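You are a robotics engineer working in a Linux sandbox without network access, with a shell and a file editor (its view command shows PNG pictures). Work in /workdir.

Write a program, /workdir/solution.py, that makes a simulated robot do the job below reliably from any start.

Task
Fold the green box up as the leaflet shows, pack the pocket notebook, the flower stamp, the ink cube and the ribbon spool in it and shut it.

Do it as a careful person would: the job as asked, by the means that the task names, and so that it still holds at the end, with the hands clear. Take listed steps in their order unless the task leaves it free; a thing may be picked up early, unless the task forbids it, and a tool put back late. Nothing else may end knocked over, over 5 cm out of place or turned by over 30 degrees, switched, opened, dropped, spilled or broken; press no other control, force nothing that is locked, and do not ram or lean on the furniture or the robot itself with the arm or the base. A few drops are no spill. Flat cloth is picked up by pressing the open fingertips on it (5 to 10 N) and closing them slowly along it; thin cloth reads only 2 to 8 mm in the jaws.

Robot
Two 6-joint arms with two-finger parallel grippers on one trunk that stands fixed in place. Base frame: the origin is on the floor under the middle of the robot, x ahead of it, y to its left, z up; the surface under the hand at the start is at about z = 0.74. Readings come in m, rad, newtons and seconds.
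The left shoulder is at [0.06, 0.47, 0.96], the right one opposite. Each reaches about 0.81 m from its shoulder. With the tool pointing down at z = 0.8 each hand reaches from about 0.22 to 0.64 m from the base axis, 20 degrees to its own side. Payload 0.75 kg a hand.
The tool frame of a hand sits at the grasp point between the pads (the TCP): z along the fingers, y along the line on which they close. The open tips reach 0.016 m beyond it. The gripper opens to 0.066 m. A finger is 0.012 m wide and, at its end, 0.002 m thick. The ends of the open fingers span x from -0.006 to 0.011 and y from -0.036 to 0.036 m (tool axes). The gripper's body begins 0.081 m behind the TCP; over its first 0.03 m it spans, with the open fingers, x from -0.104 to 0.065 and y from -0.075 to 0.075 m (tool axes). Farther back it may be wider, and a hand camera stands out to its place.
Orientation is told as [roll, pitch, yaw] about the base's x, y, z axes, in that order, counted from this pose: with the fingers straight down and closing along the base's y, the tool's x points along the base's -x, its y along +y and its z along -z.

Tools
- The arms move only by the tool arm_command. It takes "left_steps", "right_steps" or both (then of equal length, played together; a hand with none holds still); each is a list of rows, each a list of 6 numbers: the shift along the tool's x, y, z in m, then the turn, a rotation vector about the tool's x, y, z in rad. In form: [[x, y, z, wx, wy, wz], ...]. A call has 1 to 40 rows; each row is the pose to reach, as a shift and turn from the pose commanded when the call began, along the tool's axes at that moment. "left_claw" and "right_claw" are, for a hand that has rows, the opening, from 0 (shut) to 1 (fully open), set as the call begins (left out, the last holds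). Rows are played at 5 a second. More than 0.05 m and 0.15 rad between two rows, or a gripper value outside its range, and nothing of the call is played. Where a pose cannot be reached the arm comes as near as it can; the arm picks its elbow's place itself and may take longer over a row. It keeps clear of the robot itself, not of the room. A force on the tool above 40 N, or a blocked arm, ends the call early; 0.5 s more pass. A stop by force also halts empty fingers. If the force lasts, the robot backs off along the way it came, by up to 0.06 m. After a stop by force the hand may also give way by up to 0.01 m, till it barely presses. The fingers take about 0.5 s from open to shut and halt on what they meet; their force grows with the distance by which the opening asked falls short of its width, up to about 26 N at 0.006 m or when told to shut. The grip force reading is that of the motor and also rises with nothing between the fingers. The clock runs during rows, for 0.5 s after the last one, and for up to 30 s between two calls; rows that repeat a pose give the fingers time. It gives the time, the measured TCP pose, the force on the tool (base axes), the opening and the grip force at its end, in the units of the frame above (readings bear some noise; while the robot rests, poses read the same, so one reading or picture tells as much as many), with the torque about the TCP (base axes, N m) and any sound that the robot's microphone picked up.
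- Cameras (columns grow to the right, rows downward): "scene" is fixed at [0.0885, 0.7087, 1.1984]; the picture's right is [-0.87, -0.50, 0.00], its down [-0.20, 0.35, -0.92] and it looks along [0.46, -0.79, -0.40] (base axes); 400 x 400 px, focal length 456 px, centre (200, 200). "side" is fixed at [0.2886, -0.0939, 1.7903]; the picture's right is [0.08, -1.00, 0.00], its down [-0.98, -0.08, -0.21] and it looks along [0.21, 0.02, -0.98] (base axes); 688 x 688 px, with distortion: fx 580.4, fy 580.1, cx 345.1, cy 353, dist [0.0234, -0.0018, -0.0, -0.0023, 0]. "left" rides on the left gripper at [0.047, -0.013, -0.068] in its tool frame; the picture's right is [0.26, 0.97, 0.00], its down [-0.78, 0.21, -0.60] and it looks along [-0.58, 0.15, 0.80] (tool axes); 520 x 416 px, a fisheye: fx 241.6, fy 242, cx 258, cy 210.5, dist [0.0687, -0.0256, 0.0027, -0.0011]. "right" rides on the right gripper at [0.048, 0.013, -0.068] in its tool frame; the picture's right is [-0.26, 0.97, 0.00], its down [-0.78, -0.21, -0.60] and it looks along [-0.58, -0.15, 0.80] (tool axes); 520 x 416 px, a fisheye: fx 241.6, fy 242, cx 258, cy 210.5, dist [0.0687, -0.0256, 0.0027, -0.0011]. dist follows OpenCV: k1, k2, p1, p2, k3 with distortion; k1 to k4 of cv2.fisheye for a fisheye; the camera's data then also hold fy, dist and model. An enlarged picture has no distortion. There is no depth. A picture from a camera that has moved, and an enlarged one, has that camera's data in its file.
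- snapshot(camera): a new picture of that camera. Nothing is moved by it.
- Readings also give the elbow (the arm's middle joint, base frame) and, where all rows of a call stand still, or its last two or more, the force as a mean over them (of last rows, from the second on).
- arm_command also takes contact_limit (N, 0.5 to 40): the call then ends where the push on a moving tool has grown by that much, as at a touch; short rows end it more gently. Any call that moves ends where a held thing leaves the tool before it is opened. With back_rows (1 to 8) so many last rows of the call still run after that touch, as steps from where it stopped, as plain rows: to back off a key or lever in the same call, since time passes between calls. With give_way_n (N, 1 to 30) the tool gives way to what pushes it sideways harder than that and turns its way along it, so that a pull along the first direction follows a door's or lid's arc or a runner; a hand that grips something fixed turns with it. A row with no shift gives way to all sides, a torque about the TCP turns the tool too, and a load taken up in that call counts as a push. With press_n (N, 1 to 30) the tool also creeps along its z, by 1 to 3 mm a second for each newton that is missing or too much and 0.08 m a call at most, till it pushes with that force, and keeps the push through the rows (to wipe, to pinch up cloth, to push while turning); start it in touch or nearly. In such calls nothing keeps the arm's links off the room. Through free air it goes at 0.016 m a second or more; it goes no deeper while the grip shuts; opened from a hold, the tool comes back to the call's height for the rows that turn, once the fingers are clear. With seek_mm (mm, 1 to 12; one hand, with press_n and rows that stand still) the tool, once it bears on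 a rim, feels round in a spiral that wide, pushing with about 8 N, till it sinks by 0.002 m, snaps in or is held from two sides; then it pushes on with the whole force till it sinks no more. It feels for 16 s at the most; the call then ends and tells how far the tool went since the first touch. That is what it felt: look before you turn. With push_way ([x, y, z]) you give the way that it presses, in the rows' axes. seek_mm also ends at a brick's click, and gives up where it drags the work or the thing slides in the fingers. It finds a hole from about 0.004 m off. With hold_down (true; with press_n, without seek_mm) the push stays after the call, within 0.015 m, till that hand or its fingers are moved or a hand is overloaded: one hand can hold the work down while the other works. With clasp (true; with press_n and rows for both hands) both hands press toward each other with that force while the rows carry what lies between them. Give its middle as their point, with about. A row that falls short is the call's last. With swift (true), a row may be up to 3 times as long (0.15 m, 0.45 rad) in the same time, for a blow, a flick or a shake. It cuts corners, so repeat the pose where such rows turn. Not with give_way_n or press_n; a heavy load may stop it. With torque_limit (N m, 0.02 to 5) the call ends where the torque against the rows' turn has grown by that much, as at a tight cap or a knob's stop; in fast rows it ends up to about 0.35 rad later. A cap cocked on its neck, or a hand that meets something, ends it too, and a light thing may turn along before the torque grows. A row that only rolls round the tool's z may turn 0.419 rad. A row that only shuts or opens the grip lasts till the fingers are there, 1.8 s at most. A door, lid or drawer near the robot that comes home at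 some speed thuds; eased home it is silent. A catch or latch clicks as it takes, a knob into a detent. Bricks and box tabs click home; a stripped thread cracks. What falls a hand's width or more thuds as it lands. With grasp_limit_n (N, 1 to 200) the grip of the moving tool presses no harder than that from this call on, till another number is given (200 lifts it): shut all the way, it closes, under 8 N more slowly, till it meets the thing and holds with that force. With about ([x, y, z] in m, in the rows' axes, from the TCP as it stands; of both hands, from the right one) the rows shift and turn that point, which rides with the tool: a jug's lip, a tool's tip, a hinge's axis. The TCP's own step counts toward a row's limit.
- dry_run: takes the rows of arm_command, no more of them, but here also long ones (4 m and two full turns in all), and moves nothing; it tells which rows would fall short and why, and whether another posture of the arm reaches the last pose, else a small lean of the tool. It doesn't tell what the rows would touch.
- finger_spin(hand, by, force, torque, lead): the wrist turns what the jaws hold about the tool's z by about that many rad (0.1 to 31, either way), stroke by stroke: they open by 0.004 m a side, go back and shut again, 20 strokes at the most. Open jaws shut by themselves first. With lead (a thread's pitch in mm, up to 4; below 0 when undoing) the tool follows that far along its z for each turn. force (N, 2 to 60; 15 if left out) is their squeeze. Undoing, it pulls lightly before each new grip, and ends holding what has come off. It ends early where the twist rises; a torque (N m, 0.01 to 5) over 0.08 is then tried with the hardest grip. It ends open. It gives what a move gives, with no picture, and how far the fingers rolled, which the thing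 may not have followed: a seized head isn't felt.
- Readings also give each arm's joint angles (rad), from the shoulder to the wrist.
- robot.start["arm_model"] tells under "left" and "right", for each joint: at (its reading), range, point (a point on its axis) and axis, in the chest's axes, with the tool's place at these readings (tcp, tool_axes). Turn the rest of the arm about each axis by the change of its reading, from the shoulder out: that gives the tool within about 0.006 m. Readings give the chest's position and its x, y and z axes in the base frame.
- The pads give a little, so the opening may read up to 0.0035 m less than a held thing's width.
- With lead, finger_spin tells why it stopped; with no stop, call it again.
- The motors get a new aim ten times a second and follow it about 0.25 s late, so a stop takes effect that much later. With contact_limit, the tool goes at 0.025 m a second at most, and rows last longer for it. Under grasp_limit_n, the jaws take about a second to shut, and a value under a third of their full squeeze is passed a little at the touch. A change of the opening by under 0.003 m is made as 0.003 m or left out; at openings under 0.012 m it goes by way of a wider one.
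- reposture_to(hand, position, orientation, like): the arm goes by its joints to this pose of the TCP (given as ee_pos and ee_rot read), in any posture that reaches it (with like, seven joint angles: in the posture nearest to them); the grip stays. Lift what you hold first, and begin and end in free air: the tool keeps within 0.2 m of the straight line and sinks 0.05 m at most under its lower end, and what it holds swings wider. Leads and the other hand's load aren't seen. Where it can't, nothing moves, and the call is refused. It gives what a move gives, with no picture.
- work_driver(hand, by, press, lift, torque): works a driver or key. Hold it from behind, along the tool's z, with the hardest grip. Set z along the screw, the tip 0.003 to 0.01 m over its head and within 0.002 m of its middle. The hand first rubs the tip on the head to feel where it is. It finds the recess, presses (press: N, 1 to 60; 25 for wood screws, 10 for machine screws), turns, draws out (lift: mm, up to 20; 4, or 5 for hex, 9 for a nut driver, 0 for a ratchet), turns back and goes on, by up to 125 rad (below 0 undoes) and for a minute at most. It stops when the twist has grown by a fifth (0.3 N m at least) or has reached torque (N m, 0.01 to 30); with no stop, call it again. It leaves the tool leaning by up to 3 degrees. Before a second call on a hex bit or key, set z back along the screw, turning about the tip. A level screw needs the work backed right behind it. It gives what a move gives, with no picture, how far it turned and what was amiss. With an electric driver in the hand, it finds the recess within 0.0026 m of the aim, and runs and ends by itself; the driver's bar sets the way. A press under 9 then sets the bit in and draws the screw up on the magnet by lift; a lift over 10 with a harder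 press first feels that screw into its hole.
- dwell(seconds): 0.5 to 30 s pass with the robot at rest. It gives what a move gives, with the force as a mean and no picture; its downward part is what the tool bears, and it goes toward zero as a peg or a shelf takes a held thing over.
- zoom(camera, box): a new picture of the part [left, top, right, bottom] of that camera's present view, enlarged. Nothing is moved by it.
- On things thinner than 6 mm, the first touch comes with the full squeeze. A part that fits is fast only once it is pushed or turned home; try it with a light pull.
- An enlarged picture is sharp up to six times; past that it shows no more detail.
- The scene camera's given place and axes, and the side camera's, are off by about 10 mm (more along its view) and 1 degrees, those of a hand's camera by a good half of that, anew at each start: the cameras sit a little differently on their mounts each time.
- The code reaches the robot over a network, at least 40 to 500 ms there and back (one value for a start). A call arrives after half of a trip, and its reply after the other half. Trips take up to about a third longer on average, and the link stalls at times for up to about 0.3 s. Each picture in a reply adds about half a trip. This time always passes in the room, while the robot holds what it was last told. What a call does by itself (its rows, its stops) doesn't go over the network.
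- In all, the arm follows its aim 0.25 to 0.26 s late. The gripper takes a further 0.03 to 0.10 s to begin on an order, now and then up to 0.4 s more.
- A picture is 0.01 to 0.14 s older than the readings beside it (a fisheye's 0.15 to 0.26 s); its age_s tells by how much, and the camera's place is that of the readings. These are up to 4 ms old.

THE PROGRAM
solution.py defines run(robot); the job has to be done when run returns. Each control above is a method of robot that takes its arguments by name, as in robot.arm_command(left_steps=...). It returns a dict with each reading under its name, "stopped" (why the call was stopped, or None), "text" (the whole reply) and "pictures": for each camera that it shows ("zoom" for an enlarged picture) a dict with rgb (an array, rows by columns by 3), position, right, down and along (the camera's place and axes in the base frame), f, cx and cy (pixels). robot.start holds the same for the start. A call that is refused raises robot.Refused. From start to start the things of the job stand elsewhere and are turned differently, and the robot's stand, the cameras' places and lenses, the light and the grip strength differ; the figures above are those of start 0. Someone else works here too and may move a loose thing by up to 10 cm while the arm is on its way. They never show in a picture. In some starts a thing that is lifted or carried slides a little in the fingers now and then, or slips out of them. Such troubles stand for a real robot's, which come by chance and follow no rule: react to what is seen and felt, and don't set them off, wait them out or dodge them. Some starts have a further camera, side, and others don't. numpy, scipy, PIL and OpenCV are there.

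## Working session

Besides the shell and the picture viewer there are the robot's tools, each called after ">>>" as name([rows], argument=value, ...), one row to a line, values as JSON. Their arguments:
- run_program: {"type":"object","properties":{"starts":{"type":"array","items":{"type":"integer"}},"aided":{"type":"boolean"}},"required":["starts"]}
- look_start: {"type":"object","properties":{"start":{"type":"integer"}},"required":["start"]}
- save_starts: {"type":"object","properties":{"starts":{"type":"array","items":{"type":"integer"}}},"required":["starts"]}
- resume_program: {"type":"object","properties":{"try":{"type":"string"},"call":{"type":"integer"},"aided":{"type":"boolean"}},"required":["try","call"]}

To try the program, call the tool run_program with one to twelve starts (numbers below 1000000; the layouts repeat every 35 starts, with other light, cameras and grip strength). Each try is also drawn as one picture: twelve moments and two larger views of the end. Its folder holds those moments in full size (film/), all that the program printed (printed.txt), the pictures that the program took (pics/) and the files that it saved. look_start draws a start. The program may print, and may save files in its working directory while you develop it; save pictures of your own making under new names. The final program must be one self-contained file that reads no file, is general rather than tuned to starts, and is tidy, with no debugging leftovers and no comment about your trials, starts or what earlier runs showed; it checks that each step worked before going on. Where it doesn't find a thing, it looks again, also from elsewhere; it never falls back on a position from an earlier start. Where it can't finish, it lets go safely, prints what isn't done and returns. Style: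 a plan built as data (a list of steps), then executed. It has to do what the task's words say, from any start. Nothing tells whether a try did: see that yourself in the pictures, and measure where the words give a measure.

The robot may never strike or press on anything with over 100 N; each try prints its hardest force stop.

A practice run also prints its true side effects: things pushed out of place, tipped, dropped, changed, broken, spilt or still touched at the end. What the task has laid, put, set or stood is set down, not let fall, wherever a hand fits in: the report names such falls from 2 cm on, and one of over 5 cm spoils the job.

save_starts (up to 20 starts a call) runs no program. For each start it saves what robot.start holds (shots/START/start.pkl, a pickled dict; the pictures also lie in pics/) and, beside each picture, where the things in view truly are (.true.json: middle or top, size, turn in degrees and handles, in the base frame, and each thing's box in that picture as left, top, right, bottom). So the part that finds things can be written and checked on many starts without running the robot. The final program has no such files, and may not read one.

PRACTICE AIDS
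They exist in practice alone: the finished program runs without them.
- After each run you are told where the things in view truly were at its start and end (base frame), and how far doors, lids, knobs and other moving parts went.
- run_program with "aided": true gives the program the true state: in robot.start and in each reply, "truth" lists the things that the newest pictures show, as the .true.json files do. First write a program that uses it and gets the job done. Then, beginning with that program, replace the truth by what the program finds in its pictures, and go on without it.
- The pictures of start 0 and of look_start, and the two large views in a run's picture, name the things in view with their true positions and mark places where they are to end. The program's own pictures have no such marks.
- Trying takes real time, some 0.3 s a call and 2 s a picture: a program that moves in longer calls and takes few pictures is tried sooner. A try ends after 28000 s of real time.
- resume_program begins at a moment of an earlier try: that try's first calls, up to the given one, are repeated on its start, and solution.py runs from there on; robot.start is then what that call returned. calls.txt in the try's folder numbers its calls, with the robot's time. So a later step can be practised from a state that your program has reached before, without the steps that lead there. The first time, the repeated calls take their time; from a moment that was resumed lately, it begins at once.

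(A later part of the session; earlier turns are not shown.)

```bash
            return [at(hand, angle, -sense, **way.options) for angle in angles]

        self.approach(hand, way.postures[0], width(start - 16 * sense))
        self.move(hand, *poses([start - 16 * sense]), step=15)
        self.settle(hand, 2, 2)
        load = sense * CREASE_MOMENT * BREADTH[name] / out
        angles = np.linspace(start, over, int(abs(over - start) / 6) + 2)
        for stretch in filter(len, [angles[angles < 0], *np.array_split(angles[angles >= 0], 4)]):
            self.move(hand, *poses(stretch), width=width(stretch[0]), swing=7,
                      push=load * (crease @ turn(0, stretch[-1]))[:3, 2])
            if self.correct(hand, 0.5) > 14:
                raise Trouble(f"the {name} is stuck")
        self.settle(hand, 4, 1)
        self.wait(10)
        self.ease(hand, *poses(np.linspace(over, goal - sense * back, 10)), swing=7)
        self.box.angle[name] = goal
        self.let_up(hand, 60)
        self.let_up(self.other(hand))

    def lay_over(self, name, goal):
        """Over-folds a standing panel with the shut fingertips, or pushes it back if it leans in too far."""
        crease, out = self.box.crease(name), LENGTH[name] - 10

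        def at(hand, angle, face, along, lean, spin):
            return touching(crease @ turn(0, angle), name, along, out, leaning(hand, crease[:3, 3], lean, spin), face)

        self.sweep(name, goal, at, out, 12, lambda angle: 0, lambda along, lean, spin: 0.006 * lean + 0.002 * abs(along),
                   along=full_height(name, (-40, -20, 0, 20, 40)), lean=(0, 10, 20, 30), spin=range(0, 360, 45))

    def turn_ear(self, name, goal):
        """Turns an ear in between the jaws, pushing low on it and down so that its side keeps its angle."""
        crease, out = self.box.crease(name), LENGTH[name] - 8

        def width(angle):
            return 36 if angle < 0 else 10

        def at(hand, angle, face, lean, flip):
            push = (crease @ turn(0, np.clip(angle, 0, 135)))[:3, 2]
            late = np.clip((angle - 70) / 70, 0, 1)
            down = unit(leaning(hand, crease[:3, 3], lean, 0)[:3, 2] + 0.2 * late * push)
            x = unit(np.cross(push, down))
            axes = np.stack([x, np.cross(down, x), down], 1)
            place = carry(crease @ turn(0, angle), [-(3 + 4 * late) * np.sign(crease[2, 0]), out, face * CARD / 2])
            return pose(place - face * axes[:, 1] * width(angle) / 2, axes) @ turn(2, 180 * flip)

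        self.sweep(name, goal, at, out, 4, width, lambda lean, flip: 0.02 * lean, lean=(0, 5, 10, 15, 20), flip=(0, 1))

    def lift_front(self):
        self.let_up(self.start_fold("wall top")[0], 20)

    def front_point(self, name, out, wall, top=0, inner=0):
        """A point on the outer face of a front panel, out from and above the front crease."""
        box = self.box.folded({"front wall": wall, "wall top": top, "inner wall": inner})
        return carry(inverse(box.crease("front wall")) @ box.panel(name), [0, out, -CARD / 2])[1:]

    def front_way(self, keys, spots, lean=LEANS, flip=(0, 1)):
        def path(hand, **mix):
            return [T for stretch in keys(**mix) for T, _ in (stretch[0], stretch[-1])]

        ways = self.choices(self.hands, path, 40, FRONT, lambda lean, flip: 0.008 * abs(lean), other=False, lean=lean, flip=flip)
        way = self.with_holder(ways, "base", [(x, y) for x in spots for y in (45, 62)], [self.box])
        return way.hand, keys(**way.options)

    def outer_finger(self, lean, flip, along=0):
        grip = jaws(self.box.crease("front wall"), along, lean, flip)
        return lambda point, roll, width: (grip(*(point - width * np.array([cos(roll), sin(roll)])), roll, width), width)

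    def raise_front(self):
        """Lifts the front wall with the outer finger and bends its upper part in over the ears."""
        top, inner = self.box.angle["wall top"] + 9, self.box.angle["inner wall"] + 18

        def keys(lean, flip):
            at = self.outer_finger(lean, flip)
            under = [at(np.array(point), -45, 50) for point in ((112, 70), (112, 6), (112, 3), (92, 3))]
            rise = [at(self.front_point("inner wall", 36, wall, top, inner), -45, 50) for wall in np.linspace(0, 90, 12)]
            over = [at(self.front_point("inner wall", 34, 91, 18, bend), -45 + 0.3 * (bend - inner), 50)
                    for bend in np.linspace(inner, 96, 8)]
            return under, rise[:4], rise[4:8], rise[8:], over[:4], over[4:]

        hand, (under, *stretches) = self.front_way(keys, (-30, 0, 30))
        under = [T for T, _ in under]
        self.approach(hand, under[0], 50)
        self.move(hand, under[1], step=15)
        self.settle(hand)
        self.move(hand, *under[2:], step=5)
        for stretch in stretches:
            self.move(hand, *[T for T, _ in stretch])
            self.correct(hand)
        self.settle(hand)
        self.wait(10)
        self.ease(hand, *[T for T, _ in stretches[-1][::-1]], raised(stretches[-2][0][0], 15))
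        self.move(hand, hand.at(hand.goal) @ shift(0, 0, -45), step=15)
        self.box.angle.update({"front wall": 50, "wall top": 7, "inner wall": 60})
        self.let_up(self.other(hand))

    def roll_front(self, end, flip):
        """Backs the front wall near one end with one finger, rolls the inner wall down with the other and locks it."""
        wall = self.box.angle["front wall"]

        def keys(lean, flip):
            at = self.outer_finger(lean, flip, 45 * end)
            first = self.front_point("front wall", 38, wall - 10)
            come = [at(first + back, -45, OPEN) for back in (45, 0)]
            rise = [at(self.front_point("front wall", 38 - 4 * share, wall + share * (90 - wall)), -45 - 17 * share, OPEN)
                    for share in np.linspace(0, 1, 6)]
            down = [at(self.front_point("front wall", 30, 90), -56, width) for width in (66, 60, 54)]
            for way, top, height in ((160, 8, 30), (180, 12, 30), (200, 16, 29), (215, 18, 27), (230, 18, 24),
                                     (245, 25, 21), (255, 50, 19)):
                back = self.front_point("front wall", height, 90)
                span = back - self.front_point("inner wall", 33, 90, top, way - 90 - top)
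                down.append(at(back, np.degrees(np.arctan2(span[1], span[0])), np.hypot(*span)))
            return come, rise, down + [at(self.front_point("front wall", 19, 90), 0, 9)]

        hand, (come, rise, down) = self.front_way(keys, [-36 * end], lean=[15 * end], flip=[flip])
        inward = -self.box.crease("front wall")[:3, 1]
        self.approach(hand, come[0][0], OPEN)
        self.move(hand, come[1][0])
        self.settle(hand)
        self.move(hand, *[T for T, _ in rise], push=7 * inward, hold=2)
        self.box.angle["front wall"], self.clicks = 90, 0
        for (T, _), (_, width) in zip(down[1:], down):
            self.move(hand, T, width=width, step=4, swing=3, hold=1, grasp_limit_n=200,
                      push=(2 + 5 * np.clip(width / 20 - 1, 0, 1)) * inward - 8 * (width < 46) * Z)
        self.stay(hand, 5, width=0, push=-12 * Z)
        self.wait(4)
        self.box.angle.update({"wall top": 76, "inner wall": 104, "left front ear": 90, "right front ear": 90})
        self.let_up(self.other(hand))
        self.lock_front(hand, end)

    def lock_front(self, clamp, end):
        """Presses on the clamped wall's top with the flank of the other hand's finger till the tabs click home."""
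        self.stay(clamp, 3, width=12)
        self.stay(clamp, 6, width=0, grasp_limit_n=7)
        hand, crease = self.other(clamp), self.box.crease("front wall")

        def path(hand, along, lean, swing, flip):
            T = crease @ shift(along, 3, 49.5) @ turn(2, swing) @ turn(0, lean) @ turn(0, 180) @ turn(2, 180 * flip)
            return [raised(T, 60), T]

        way = self.choose(self.choices([hand], path, 0, FRONT, lambda along, lean, swing, flip: 0.02 * (65 - lean), room=12,
                                       along=-end * np.array([25, 35, 45]), lean=(60, 65), swing=(-10, 0, 10), flip=(0, 1)))
        above, down = path(hand, **way.options)
        self.approach(hand, above, 0)
        self.move(hand, raised(down, 12))
        self.settle(hand)
        self.move(hand, down, step=2, push=-3 * Z)
        for force in (10, 18, 25, 29, 31, 33):
            self.stay(hand, 4, push=-force * Z)
            if self.clicks >= 2 and force > 26:
                break
        self.wait(3)
        self.ease(hand, down, hold=2)
        self.ease(clamp, clamp.at(clamp.goal), width=24, hold=3, grasp_limit_n=200)
        self.let_up(clamp)
        self.move(hand, above)
E
cat > src/g_lid.py <<'E'


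# ---------------------------------------------------------------- the lid

Hold = namedtuple("Hold", "hand above down")


class Closer(Folder):
    """Raises and shuts the lid."""

    def lid_hands(self):
        """The hand on the side of the lid and the other one."""
        return self.hands if self.box.place[1, 1] > 0 else self.hands[::-1]

    def lid_ways(self, hand, boxes, out, first=None):
        """The ways to push the lid through the states of the boxes, with the fingertips so far out on it."""
        def path(hand, along, lean, swing, spin):
            axes = self.box.place @ turn(2, swing) @ turn(0, -lean) @ DOWN @ turn(2, spin)
            return ([pose(carry(self.box.place, [along, *first]), axes[:3, :3])] if first else []) + [
                touching(box.panel("lid"), "lid", along, out, axes) for box in boxes]

        return self.choices([hand], path, 0, ["lid", "lid flap"],
                            lambda along, lean, swing, spin: 0.005 * abs(swing) + 0.004 * abs(along),
                            stages=boxes[:1] * bool(first) + boxes, other=False, room=15,
                            along=(-25, 0, 25), lean=(40, 48), swing=range(-45, 46, 15), spin=range(0, 360, 45))

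    def wall_hold(self, hand, boxes, walls, clear_of):
        """The best way for a hand to clamp one of the standing walls, clear of the other hand's postures."""
        found = []
        for name in walls:
            def path(hand, along, lean, flip):
                T = jaws(self.box.crease(name), along, lean, flip)(-3 * (name in FRONT), 28)
                return [T @ shift(0, 0, -55), T]

            with suppress(Trouble):
                found += self.choices([hand], path, 24, FRONT if name in FRONT else [name],
                                      lambda along, lean, flip: 0.005 * abs(lean) + 0.001 * abs(along), boxes,
                                      other=False, room=15, along=range(-50, 51, 10),
                                      lean=(-50, -40, -30, -15, 0, 15, 30, 40, 50), flip=(0, 1))
        others = self.other(hand).balls(clear_of, 0)
        gaps = [ball_gap(hand.balls(hold.postures[:, None], 24), others).min() for hold in found]
        found = [hold._replace(score=min(hold.score, gap / 20)) for hold, gap in zip(found, gaps) if gap > 3]
        if not found:
            raise Trouble("no hand can hold the box")
        return Hold(hand, *hand.at(self.choose(sorted(found, key=lambda hold: -hold.score)).postures))

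    def take_hold(self, hold):
        self.park(self.other(hold.hand))
        self.approach(hold.hand, hold.above, 24)
        self.check_box(hold.hand)
        self.move(hold.hand, hold.down)
        self.settle(hold.hand)
        self.stay(hold.hand, 5, width=0, grasp_limit_n=200)
        if not self.gripping(hold.hand, 0.8, 12):
            raise Trouble("the jaws missed the wall")

    def drop_hold(self, hold):
        self.ease(hold.hand, hold.down, width=24, hold=2)
        self.move(hold.hand, hold.above)

    @staticmethod
    def gripping(hand, low, high):
        return low < hand.width < high

    def raise_back(self):
        """Lifts the box by its front wall to get under the lid, then pushes the back wall and the lid up."""
        hand, holder = self.lid_hands()
        folds = [(12, 3), (20, 6), (30, 10), (45, 15), (60, 15), (75, 15), (90, 15)]
        boxes = [self.box.folded({"back wall": wall, "lid": lid}) for wall, lid in folds]
        way = self.choose(self.lid_ways(hand, boxes, 130, first=(266, 18)))
        hold = self.wall_hold(holder, boxes[-1:], ["front wall"], way.postures)
        under, *sweep = hand.at(way.postures)
        behind = pose(45 * self.box.place[:3, 1])
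        self.take_hold(hold)
        self.move(holder, raised(hold.down, 75))
        self.approach(hand, raised(behind @ under, 90), 0)
        self.move(hand, behind @ under, under)
        self.move_both({holder: [hold.down], hand: [sweep[0]]}, {holder: -5 * Z}, step=6)
        self.move(hand, *sweep[1:])
        self.wait(10)
        self.move(hand, *sweep[-2:2:-1], behind @ sweep[3])
        self.box.angle.update({"back wall": 43, "lid": 2})
        self.drop_hold(hold)

    def lid_at(self, hand, angle):
        """The pose straight below the hand in which it holds the lid at an angle."""
        T = hand.at(hand.goal)
        panel = self.box.folded({"back wall": 90, "lid": angle}).panel("lid")
        fingers = carry(inverse(panel) @ T, SHUT_FINGERS)
        return raised(T, (-CARD / 2 - fingers[fingers[:, 1] < LENGTH["lid"], 2].max()) / panel[2, 2])

    def tuck_flap(self, hand, holder):
        """Pushes the flap in past the front wall while the lid comes down on it."""
        lid = self.box.angle["lid"]
        boxes = [self.box.folded({"lid": lid + more, "lid flap": 90}) for more in (0, 8)]

        def flap_end(box):
            return carry(inverse(box.place) @ box.panel("lid flap"), [0, LENGTH["lid flap"], -CARD / 2])

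        height = flap_end(boxes[0])[2] + 13

        def path(hand, lean, swing, spin):
            axes = self.box.place @ turn(2, swing) @ turn(0, lean) @ DOWN @ turn(2, spin)
            return [pose(carry(self.box.place, [0, y, height + up]), axes[:3, :3])
                    for y, up in ((-125, 22), (-98, 0), (-74, 0), (-72, -12))]

        way = self.choose(self.choices([holder], path, 0, [*FRONT, "lid", "lid flap"],
                                       lambda lean, swing, spin: 0.005 * abs(swing), room=15, lean=(50, 60),
                                       swing=(-40, -20, 0, 20, 40), spin=range(0, 360, 45)))
        away, before, pushed, low = holder.at(way.postures)
        inward = self.box.place[:3, 1]
        self.approach(holder, away, 0)
        self.move(holder, before)
        self.settle(holder)
        self.move(holder, pushed, step=3, push=4 * inward)
        self.settle(holder)
        self.move_both({hand: [self.lid_at(hand, lid + 8)], holder: [low]}, {hand: -2 * Z}, step=2, hold=2)
        self.ease(holder, before, away)

    def shut_lid(self):
        """Swings the lid over while the other hand holds the box, tucks the flap in and presses the lid home."""
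        hand, holder = self.lid_hands()
        wall, lid = self.box.angle["back wall"], self.box.angle["lid"]
        end = max(48, lid + 12)
        folds = [(wall - 12, lid), (wall, lid), ((wall + 90) / 2, lid + 5), (90, lid + 10), (90, (lid + 10 + end) / 2), (90, end)]
        boxes = [self.box.folded({"back wall": wall, "lid": lid}) for wall, lid in folds]
        way = self.choose(self.lid_ways(hand, boxes, 115))
        hold = self.wall_hold(holder, boxes[-1:], ["left side", "right side"], way.postures)
        sweep = hand.at(way.postures)
        self.take_hold(hold)
        self.stay(holder, 2, push=-6 * Z)
        self.approach(hand, sweep[0], 0)
        self.move(hand, *sweep[1:])
        self.settle(hand)
        self.box.angle.update(boxes[-1].angle)
        self.drop_hold(hold)
        self.park(holder)
        self.move(hand, self.lid_at(hand, 71), step=4, push=-1.5 * Z)
        self.settle(hand)
        self.box.angle["lid"] = 71
        self.look(["lid", "lid flap"], [holder])
        self.tuck_flap(hand, holder)
        self.box.angle.update({"lid": 80, "lid flap": 100})
        self.park(holder)
        self.move(hand, self.lid_at(hand, 90), step=3, push=-6 * Z)
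        self.press(hand, self.lid_at(hand, 90), 16)
        self.wait(10)
        self.box.angle.update({"lid": 90, "lid flap": 90})
        self.let_up(hand, 100)
        self.wait(10)
E
python3 - <<'E'
p='/workdir/src/a_core.py'; s=open(p).read()
s=s.replace("from collections import namedtuple\n","from collections import namedtuple\nfrom contextlib import suppress\n").replace("from scipy.optimize import least_squares\n","")
open(p,'w').write(s)
p='/workdir/src/c_see.py'; s=open(p).read()
s=s.replace('''def find_thing(view, name, table, floor=TABLE, area=AREA, gap=2.0):''','''def find_thing(view, name, table, area=AREA, gap=2.0):''')
s=s.replace("floor + kind.size[2])","TABLE + kind.size[2])").replace("(eye[2] - floor)","(eye[2] - TABLE)").replace("np.r_[centres[i], floor]","np.r_[centres[i], TABLE]")
open(p,'w').write(s)
E
cat runs/075_start0/printed.txt | cut -c1-250 | head -30; cat runs/076_start0/printed.txt | cut -c1-250 | head -30
```

```text
 [660] 71 [ 447.4 -167.8] -1.2 tilt 0 lid=71 bw=90 rlw=87 llw=89 lbe=90 lf=84 rs=89 ls=89 wt=75 iw=104 fw=90
[-81.7  59.8]
r 1.00 {'along': 0, 'lean': 50, 'swing': 0, 'spin': 0} |  r tip [ -1.1 -71.1  68.9] miss 0.2 F [-4.9 -1.8  3.6] w 0.0 g 17.4 |  [669] [ 447.9 -168.4] lf=98
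[-72.4  56.9]
 r tip [ -0.4 -68.4  69.3] miss 1.5 F [-6.8 -2.8  2.7] w 0.0 g 17.9 |  [672] [ 447.9 -168.4] lf=103
[-69.3  56.1]

 [675] 79 [ 448.4 -167.9] -1.1 tilt 0 lf=102 wt=75 lid=82 iw=104 fw=90 lfe=90 bw=87 rlw=87 llw=89 lbe=89 rs=89
[-66.7  37.8]

 [680] away [ 448.3 -167.8] -1.2 tilt 0 lid=83 bw=87 rlw=87 llw=89 lbe=89 lf=92 rs=89 ls=89 wt=75 iw=104

 [683] 90 [ 448.2 -166.3] -1.2 tilt 0 lid=93 bw=90 lbe=93 rlw=88 llw=89 rs=90 ls=90 lf=88 wt=75 iw=104 fw=90

 [689] pressed [ 448.3 -166.4] -1.1 tilt 0 lid=93 bw=89 rlw=88 llw=89 rs=90 ls=90 lf=87 wt=75 iw=104 fw=90

 [693] up [ 448.3 -166.5] -1.1 tilt 0 lid=93 bw=87 wt=75 llw=89 rlw=88 rs=90 ls=90 lf=86 iw=104 fw=90

 [698] later [ 448.3 -166.5] -1.1 tilt 0 
[-0.  19.1 62. ]
down 55 lid=92.8 bw=87.8 lbe=89.4 llw=89.2 rlw=87.7 lf=87.0
up lid=92.8 bw=87.8 lbe=89.4 rlw=87.7 llw=89.2 lf=87.0
down 52.5 lid=94.0 bw=87.4 lbe=89.4 rlw=87.7 llw=89.2 lf=85.7
up lid=94.0 bw=87.4 lbe=89.4 rlw=87.7 llw=89.2 lf=85.7
down 50.5 lid=94.9 bw=87.6 lbe=89.5 rlw=87.8 llw=89.2 lf=85.7
up lid=94.0 bw=87.4 lbe=89.4 rlw=87.7 llw=89.2 lf=85.7
down 48.5 lid=95.0 bw=87.4 lbe=89.4 rlw=87.8 llw=89.2 lf=85.7
up lid=94.6 bw=87.4 lbe=89.4 llw=89.2 rlw=87.7 lf=85.7
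```

```bash
cd /workdir; ls; wc -l src/*; cat src/a_core.py
```

```text
dev
old
pics
runs
shots
solution.py
src
start0
  347 src/a_core.py
   81 src/b_box.py
  450 src/c_see.py
  155 src/d_plan.py
  219 src/e_watch.py
  303 src/f_fold.py
  150 src/g_lid.py
 1705 total
"""Folds the mailer box as its leaflet shows, packs the four things and shuts the lid.

Lengths are in mm and angles in degrees, except joint angles (rad) and what goes to the robot.
"""
import copy
import itertools
import re
from collections import namedtuple
from contextlib import suppress

import cv2
import numpy as np
from numpy.lib.stride_tricks import sliding_window_view
from scipy.linalg import block_diag
from scipy.ndimage import gaussian_filter1d, map_coordinates
from scipy.spatial.transform import Rotation


class Trouble(Exception):
    """A step did not do what it should."""


# ---------------------------------------------------------------- geometry

X, Y, Z = np.eye(3)


def sin(angle):
    return np.sin(np.radians(angle))


def cos(angle):
    return np.cos(np.radians(angle))


def unit(v):
    return v / (np.linalg.norm(v, axis=-1, keepdims=True) + 1e-12)


def pose(place, axes=np.eye(3)):
    T = np.zeros(np.shape(place)[:-1] + (4, 4))
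    T[..., :3, :3], T[..., :3, 3], T[..., 3, 3] = axes, place, 1
    return T


def shift(x, y, z):
    return pose(np.array([x, y, z], float))


def about(axis, rad):
    """Rotation matrices about the x, y or z axis (0, 1, 2)."""
    i, j = (axis + 1) % 3, (axis + 2) % 3
    R = np.zeros(np.shape(rad) + (3, 3))
    R[..., axis, axis] = 1
    R[..., i, i] = R[..., j, j] = np.cos(rad)
    R[..., j, i] = np.sin(rad)
    R[..., i, j] = -R[..., j, i]
    return R


def turn(axis, angle):
    return pose(np.zeros(3), about(axis, np.radians(angle)))


def nudge(x):
    """The pose of a shift and a rotation vector."""
    return pose(x[:3], Rotation.from_rotvec(x[3:]).as_matrix())


def apart(A, B):
    """The shift and rotation vector that lead from A to B, in A's axes."""
    D = inverse(A) @ B
    return np.r_[D[:3, 3], Rotation.from_matrix(D[:3, :3]).as_rotvec()]


def inverse(T):
    return pose(-T[:3, :3].T @ T[:3, 3], T[:3, :3].T)


def carry(T, points):
    return np.asarray(points, float) @ T[:3, :3].T + T[:3, 3]


def raised(T, height):
    return shift(0, 0, height) @ T


def heading(T):
    return np.degrees(np.arctan2(T[1, 0], T[0, 0]))


def wrap(angle, period=360):
    return (angle + period / 2) % period - period / 2


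def parts(A, B, step, swing):
    d = apart(A, B)
    return max(1, int(np.ceil(max(np.linalg.norm(d[:3]) / step, np.degrees(np.linalg.norm(d[3:])) / swing))))


def line(A, B, count):
    d = apart(A, B)
    return [A @ nudge(d * (i + 1) / count) for i in range(count)]


# ---------------------------------------------------------------- arms

DOWN = np.diag([-1.0, 1, -1, 1])
TIP = np.array([3.5, 0, 16])
OPEN = 66.0
UPPER, BEND, FOREARM, WRIST = np.hypot(60, 300), np.arctan2(60, 300), 300.0, 199.7
LOW = np.array([-3.054, -1.815, 0.035, -3.054, -1.8326, -3.054])
HIGH = np.array([3.054, 1.2217, 3.1067, 3.054, 2.199, 3.054])
LINK_MASS = np.array([0.79, 0.32, 0.41, 0.12, 0.6])
SOFT = np.array([8, 4, 4, 23, 9, 20]) * 1e-3
SAG = np.array([0, 2.7, 1.3, 23, 9, 20]) * 1e-3
STICK = np.array([1.2, 1.0, 7, 2.7, 3.3, 2.2]) * 1e-3
STICK_LOADED = np.array([0, 1.7, 0, 0, 0, 0]) * 1e-3
FINGER_BALLS = np.array([(0, 2, -5, 5), (-1, 6, -21, 10), (-3, 10, -38, 16), (-3, 14, -58, 22), (-3, 15, -82, 24)])
BODY_BALLS = np.array([(9, y, -110, 27) for y in (-58, -30, 0, 30, 58)]
                      + [(-3, 0, -134, 36), (-3, 0, -176, 32), (-3, 0, -216, 42), (-88, 0, -108, 33),
                         (-58, 0, -126, 26), (57, 13, -92, 18), (39, 13, -104, 14)])
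FINGERS = 2 * len(FINGER_BALLS)


def tool_reading(reply, name):
    axes = Rotation.from_euler("xyz", reply[name + "_ee_rot"]).as_matrix()
    return pose(1000 * np.array(reply[name + "_ee_pos"]), axes) @ DOWN


def camera_pose(picture):
    axes = np.stack([picture[name] for name in ("right", "down", "along")], 1)
    return pose(1000 * np.array(picture["position"]), Rotation.from_matrix(axes).as_matrix())


class Hand:
    """One arm. Its poses are those of the point between the fingertips' ends."""

    def __init__(self, name, reply):
        self.name = name
        self.sign = 1 if name == "right" else -1
        self.shoulder = np.array([60.0, -470 * self.sign, 960])
        self.offsets, self.base, self.tip = np.zeros(6), np.eye(4), pose(TIP)
        self.load = None
        self.take(reply)
        self.mount = self.given_mount = inverse(self.reading) @ camera_pose(reply["pictures"][name])
        self.reset(self.read, self.reading)

    def take(self, reply):
        self.reading = tool_reading(reply, self.name)
        self.read = self.solve_as_read(self.reading)
        self.width = 1000 * reply[self.name + "_width"]
        self.squeeze = reply[self.name + "_gripper_force"]
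        self.force = np.array(reply[self.name + "_force"])

    def reset(self, goal, sent):
        self.goal, self.sent = goal, sent
        self.way, self.trim, self.push = np.zeros(6), np.zeros(6), np.zeros(3)

    def links(self, q):
        swing = about(2, self.sign * q[..., 0])
        fore = swing @ about(1, q[..., 1] + q[..., 2])
        roll = fore @ about(2, self.sign * q[..., 3])
        tool = roll @ about(1, q[..., 4]) @ about(2, self.sign * q[..., 5])
        elbow = self.shoulder + UPPER * (swing @ about(1, q[..., 1] + BEND))[..., 2]
        return swing, fore, roll, tool, elbow, elbow + FOREARM * fore[..., 2]

    def as_read(self, q):
        *_, tool, _, wrist = self.links(q)
        return pose(wrist + WRIST * tool[..., 2], tool)

    def solve_as_read(self, T):
        d = T[..., :3, 3] - WRIST * T[..., :3, 2] - self.shoulder
        c = np.clip(((d * d).sum(-1) - UPPER ** 2 - FOREARM ** 2) / (2 * UPPER * FOREARM), -1, 1)
        elbow, swing = np.arccos(c), np.arctan2(d[..., 1], d[..., 0])
        up = (np.arctan2(np.hypot(d[..., 0], d[..., 1]), d[..., 2])
              - np.arctan2(FOREARM * np.sin(elbow), UPPER + FOREARM * c))
        M = np.swapaxes(about(2, swing) @ about(1, up + elbow), -1, -2) @ T[..., :3, :3]
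        return np.stack([self.sign * swing, up - BEND, elbow + BEND,
                         self.sign * np.arctan2(M[..., 1, 2], M[..., 0, 2]), np.arccos(np.clip(M[..., 2, 2], -1, 1)),
                         self.sign * np.arctan2(M[..., 2, 1], -M[..., 2, 0])], -1)

    def at(self, q=None):
        return self.base @ self.as_read((self.read if q is None else q) + self.offsets) @ self.tip

    def camera(self, q):
        return self.base @ self.as_read(q + self.offsets) @ self.mount

    def solve(self, T):
        return self.solve_as_read(inverse(self.base) @ T @ inverse(self.tip)) - self.offsets

    @staticmethod
    def margin(q):
        """How far the postures along a path keep from limits, a stretched elbow and a straight wrist."""
        room = np.minimum(np.minimum(q - LOW, HIGH - q).min(-1), np.minimum(q[..., 4] - 0.2, 0.7 * (q[..., 2] - 0.5)))
        jumps = np.abs(np.diff(q, axis=-2)).max(axis=(-1, -2), initial=0) > 2.5
        return np.where(jumps, -1, room.min(-1))

    def mechanics(self, q):
        """The joint torques of the arm's weight (N m) and the fingertip's motion per joint (m/rad)."""
        swing, fore, roll, tool, elbow, wrist = self.links(q)
        axes = np.array([self.sign * Z, swing[:, 1], swing[:, 1], self.sign * fore[:, 2], roll[:, 1],
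                         self.sign * tool[:, 2]])
        pivots = np.array([self.shoulder, self.shoulder, elbow, wrist, wrist, wrist])
        masses = np.array([0.32 * self.shoulder + 0.68 * elbow, 0.65 * elbow + 0.35 * wrist,
                           0.15 * elbow + 0.85 * wrist, wrist + tool @ [0, 0, 46], wrist + tool @ [-25, 0, 100]])
        levers = (np.cross(masses - pivots[:, None], -Z) * axes[:, None]).sum(-1) / 1000
        weight = (9.81 * LINK_MASS * levers * (np.arange(1, 6) >= np.arange(6)[:, None])).sum(1)
        return weight, np.cross(axes, wrist + (WRIST + TIP[2]) * tool[:, 2] - pivots) / 1000

    def aim(self, q, push):
        """The command that brings the soft joints to q, against weight and friction, pushing with push."""
        weight, motion = self.mechanics(q)
        self.way, self.goal = np.clip(self.way + (q - self.goal) / 0.003, -1, 1), q
        friction = (STICK + STICK_LOADED * np.abs(weight - motion @ push)) * self.way
        return self.as_read(q - SAG * weight + friction + self.trim + SOFT * (motion @ push))

    def balls(self, q, width):
        """Spheres that enclose the fingers, the gripper and the forearm: centres and radii."""
        own = np.concatenate([FINGER_BALLS * [1, side, 1, 1] + [0, side * width / 2, 0, 0] for side in (-1, 1)]
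                             + [BODY_BALLS * [1, self.sign, 1, 1]])
        T = self.at(q)
        *_, elbow, wrist = self.links(q + self.offsets)
        share = np.linspace(0.17, 1, 6)[:, None]
        centres = [own[:, :3] @ np.swapaxes(T[..., :3, :3], -1, -2) + T[..., None, :3, 3],
                   wrist[..., None, :] * (1 - share) + elbow[..., None, :] * share]
        return np.concatenate(centres, -2), np.r_[own[:, 3], [45] * 6]


class Rig:
    """Moves the two arms."""

    def __init__(self, robot):
        self.robot, self.clicks = robot, 0
        self.hands = self.left, self.right = [Hand(name, robot.start) for name in ("left", "right")]

    def other(self, hand):
        return self.left if hand is self.right else self.right

    def call(self, control, **arguments):
        try:
            reply = getattr(self.robot, control)(**arguments)
        except self.robot.Refused as refusal:
            raise Trouble(f"{control} was refused: {refusal}")
        self.clicks += sum(row.count("click") for row in reply["text"].splitlines() if row.startswith("heard"))
        if "left_ee_pos" in reply:
            for hand in self.hands:
                hand.take(reply)
        return reply

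    def wait(self, seconds):
        self.call("dwell", seconds=seconds)

    def anchor(self, hand, q=None):
        """Gives the arm an absolute command, from which later rows are counted."""
        q = hand.goal if q is None else q
        T = hand.as_read(q - SAG * hand.mechanics(q)[0])
        self.call("reposture_to", hand=hand.name, position=(T[:3, 3] / 1000).tolist(),
                  orientation=Rotation.from_matrix((T @ DOWN)[:3, :3]).as_euler("xyz").tolist())
        hand.reset(q, T)

    def play(self, postures, pushes=None, widths=None, **options):
        """Plays equally long lists of postures; a new push sets in over the first three."""
        first = {hand: hand.push for hand in postures}
        for hand, push in (pushes or {}).items():
            hand.push = np.array(push, float)
        for hand, width in (widths or {}).items():
            options[hand.name + "_claw"] = float(np.clip(width / OPEN, 0, 1))
        count = len(next(iter(postures.values())))
        shares = np.minimum(1, np.arange(1, count + 1) / min(count, 3))
        rows = [{hand: hand.aim(postures[hand][i], first[hand] + share * (hand.push - first[hand])) for hand in postures}
                for i, share in enumerate(shares)]
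        for _ in range(count + 4):
            rows = self.send(self.subdivide(rows), options)
            if not rows:
                return
        raise Trouble("the arm keeps stopping")

    @staticmethod
    def subdivide(rows):
        fine = [{hand: hand.sent for hand in rows[0]}]
        for row in rows:
            pieces = max(parts(fine[-1][hand], T, 48, 8.4) for hand, T in row.items())
            fine += [dict(zip(row, poses)) for poses in zip(*[line(fine[-1][hand], T, pieces) for hand, T in row.items()])]
        return fine[1:]

    def send(self, rows, options):
        """Plays as many rows as one call takes and returns those still to play."""
        steps = {hand.name + "_steps": [(apart(hand.sent, row[hand]) / [1e3, 1e3, 1e3, 1, 1, 1]).tolist()
                                        for row in rows[:40]] for hand in rows[0]}
        stopped = self.call("arm_command", **steps, **options)["stopped"]
        for hand, T in rows[:40][-1].items():
            hand.sent = hand.reading if stopped else T
        if not stopped:
            return rows[40:]
        row = re.search(r"row (\d+)", stopped)
        if row and "left the tool" in stopped and not any(hand.load for hand in rows[0]):
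            return rows[min(int(row[1]), len(rows)) - 1:]
        for hand in rows[0]:
            hand.reset(hand.read, hand.reading)
        raise Trouble(f"the arm {stopped}")

    def move_both(self, paths, pushes=None, widths=None, step=12, swing=4, hold=0, **options):
        """Takes each hand along straight lines through its poses, at step mm and swing degrees a row."""
        postures = {hand: [] for hand in paths}
        last = {hand: hand.at(hand.goal) for hand in paths}
        for poses in zip(*paths.values()):
            count = max(parts(last[hand], T, step, swing) for hand, T in zip(paths, poses))
            for hand, T in zip(paths, poses):
                postures[hand] += list(hand.solve(np.array(line(last[hand], T, count))))
                last[hand] = T
        for hand in paths:
            postures[hand] += postures[hand][-1:] * hold
            if hand.margin(np.array([hand.goal] + postures[hand])[1:]) < -0.06:
                raise Trouble(f"the {hand.name} arm cannot follow its path")
        self.play(postures, pushes, widths, **options)

    def move(self, hand, *poses, push=None, width=None, **options):
        self.move_both({hand: poses}, None if push is None else {hand: push},
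                       None if width is None else {hand: width}, **options)

    def stay(self, hand, rows, **options):
        self.move(hand, hand.at(hand.goal), hold=rows - 1, **options)

    def correct(self, hand, gain=0.7):
        """Learns from the readings how much the next commands must lead; returns the miss in mm."""
        miss = hand.goal - hand.read
        hand.way = np.where(np.abs(miss) > 0.002, np.sign(miss), hand.way)
        hand.trim = np.clip(hand.trim + gain * miss * (np.abs(miss) > 0.001), -0.008 / SOFT.min() * SOFT - 0.03,
                            0.008 / SOFT.min() * SOFT + 0.03)
        return self.miss(hand)

    @staticmethod
    def miss(hand):
        return np.linalg.norm(hand.at()[:3, 3] - hand.at(hand.goal)[:3, 3])

    def settle(self, hand, tries=3, within=1.2):
        for _ in range(tries):
            if self.miss(hand) < within:
                break
            self.correct(hand)
            self.stay(hand, 2)

    def ease(self, hand, *poses, **options):
        """A move that takes all push off the hand."""
        hand.trim = np.zeros(6)
        self.move(hand, *poses, push=np.zeros(3), **options)
```

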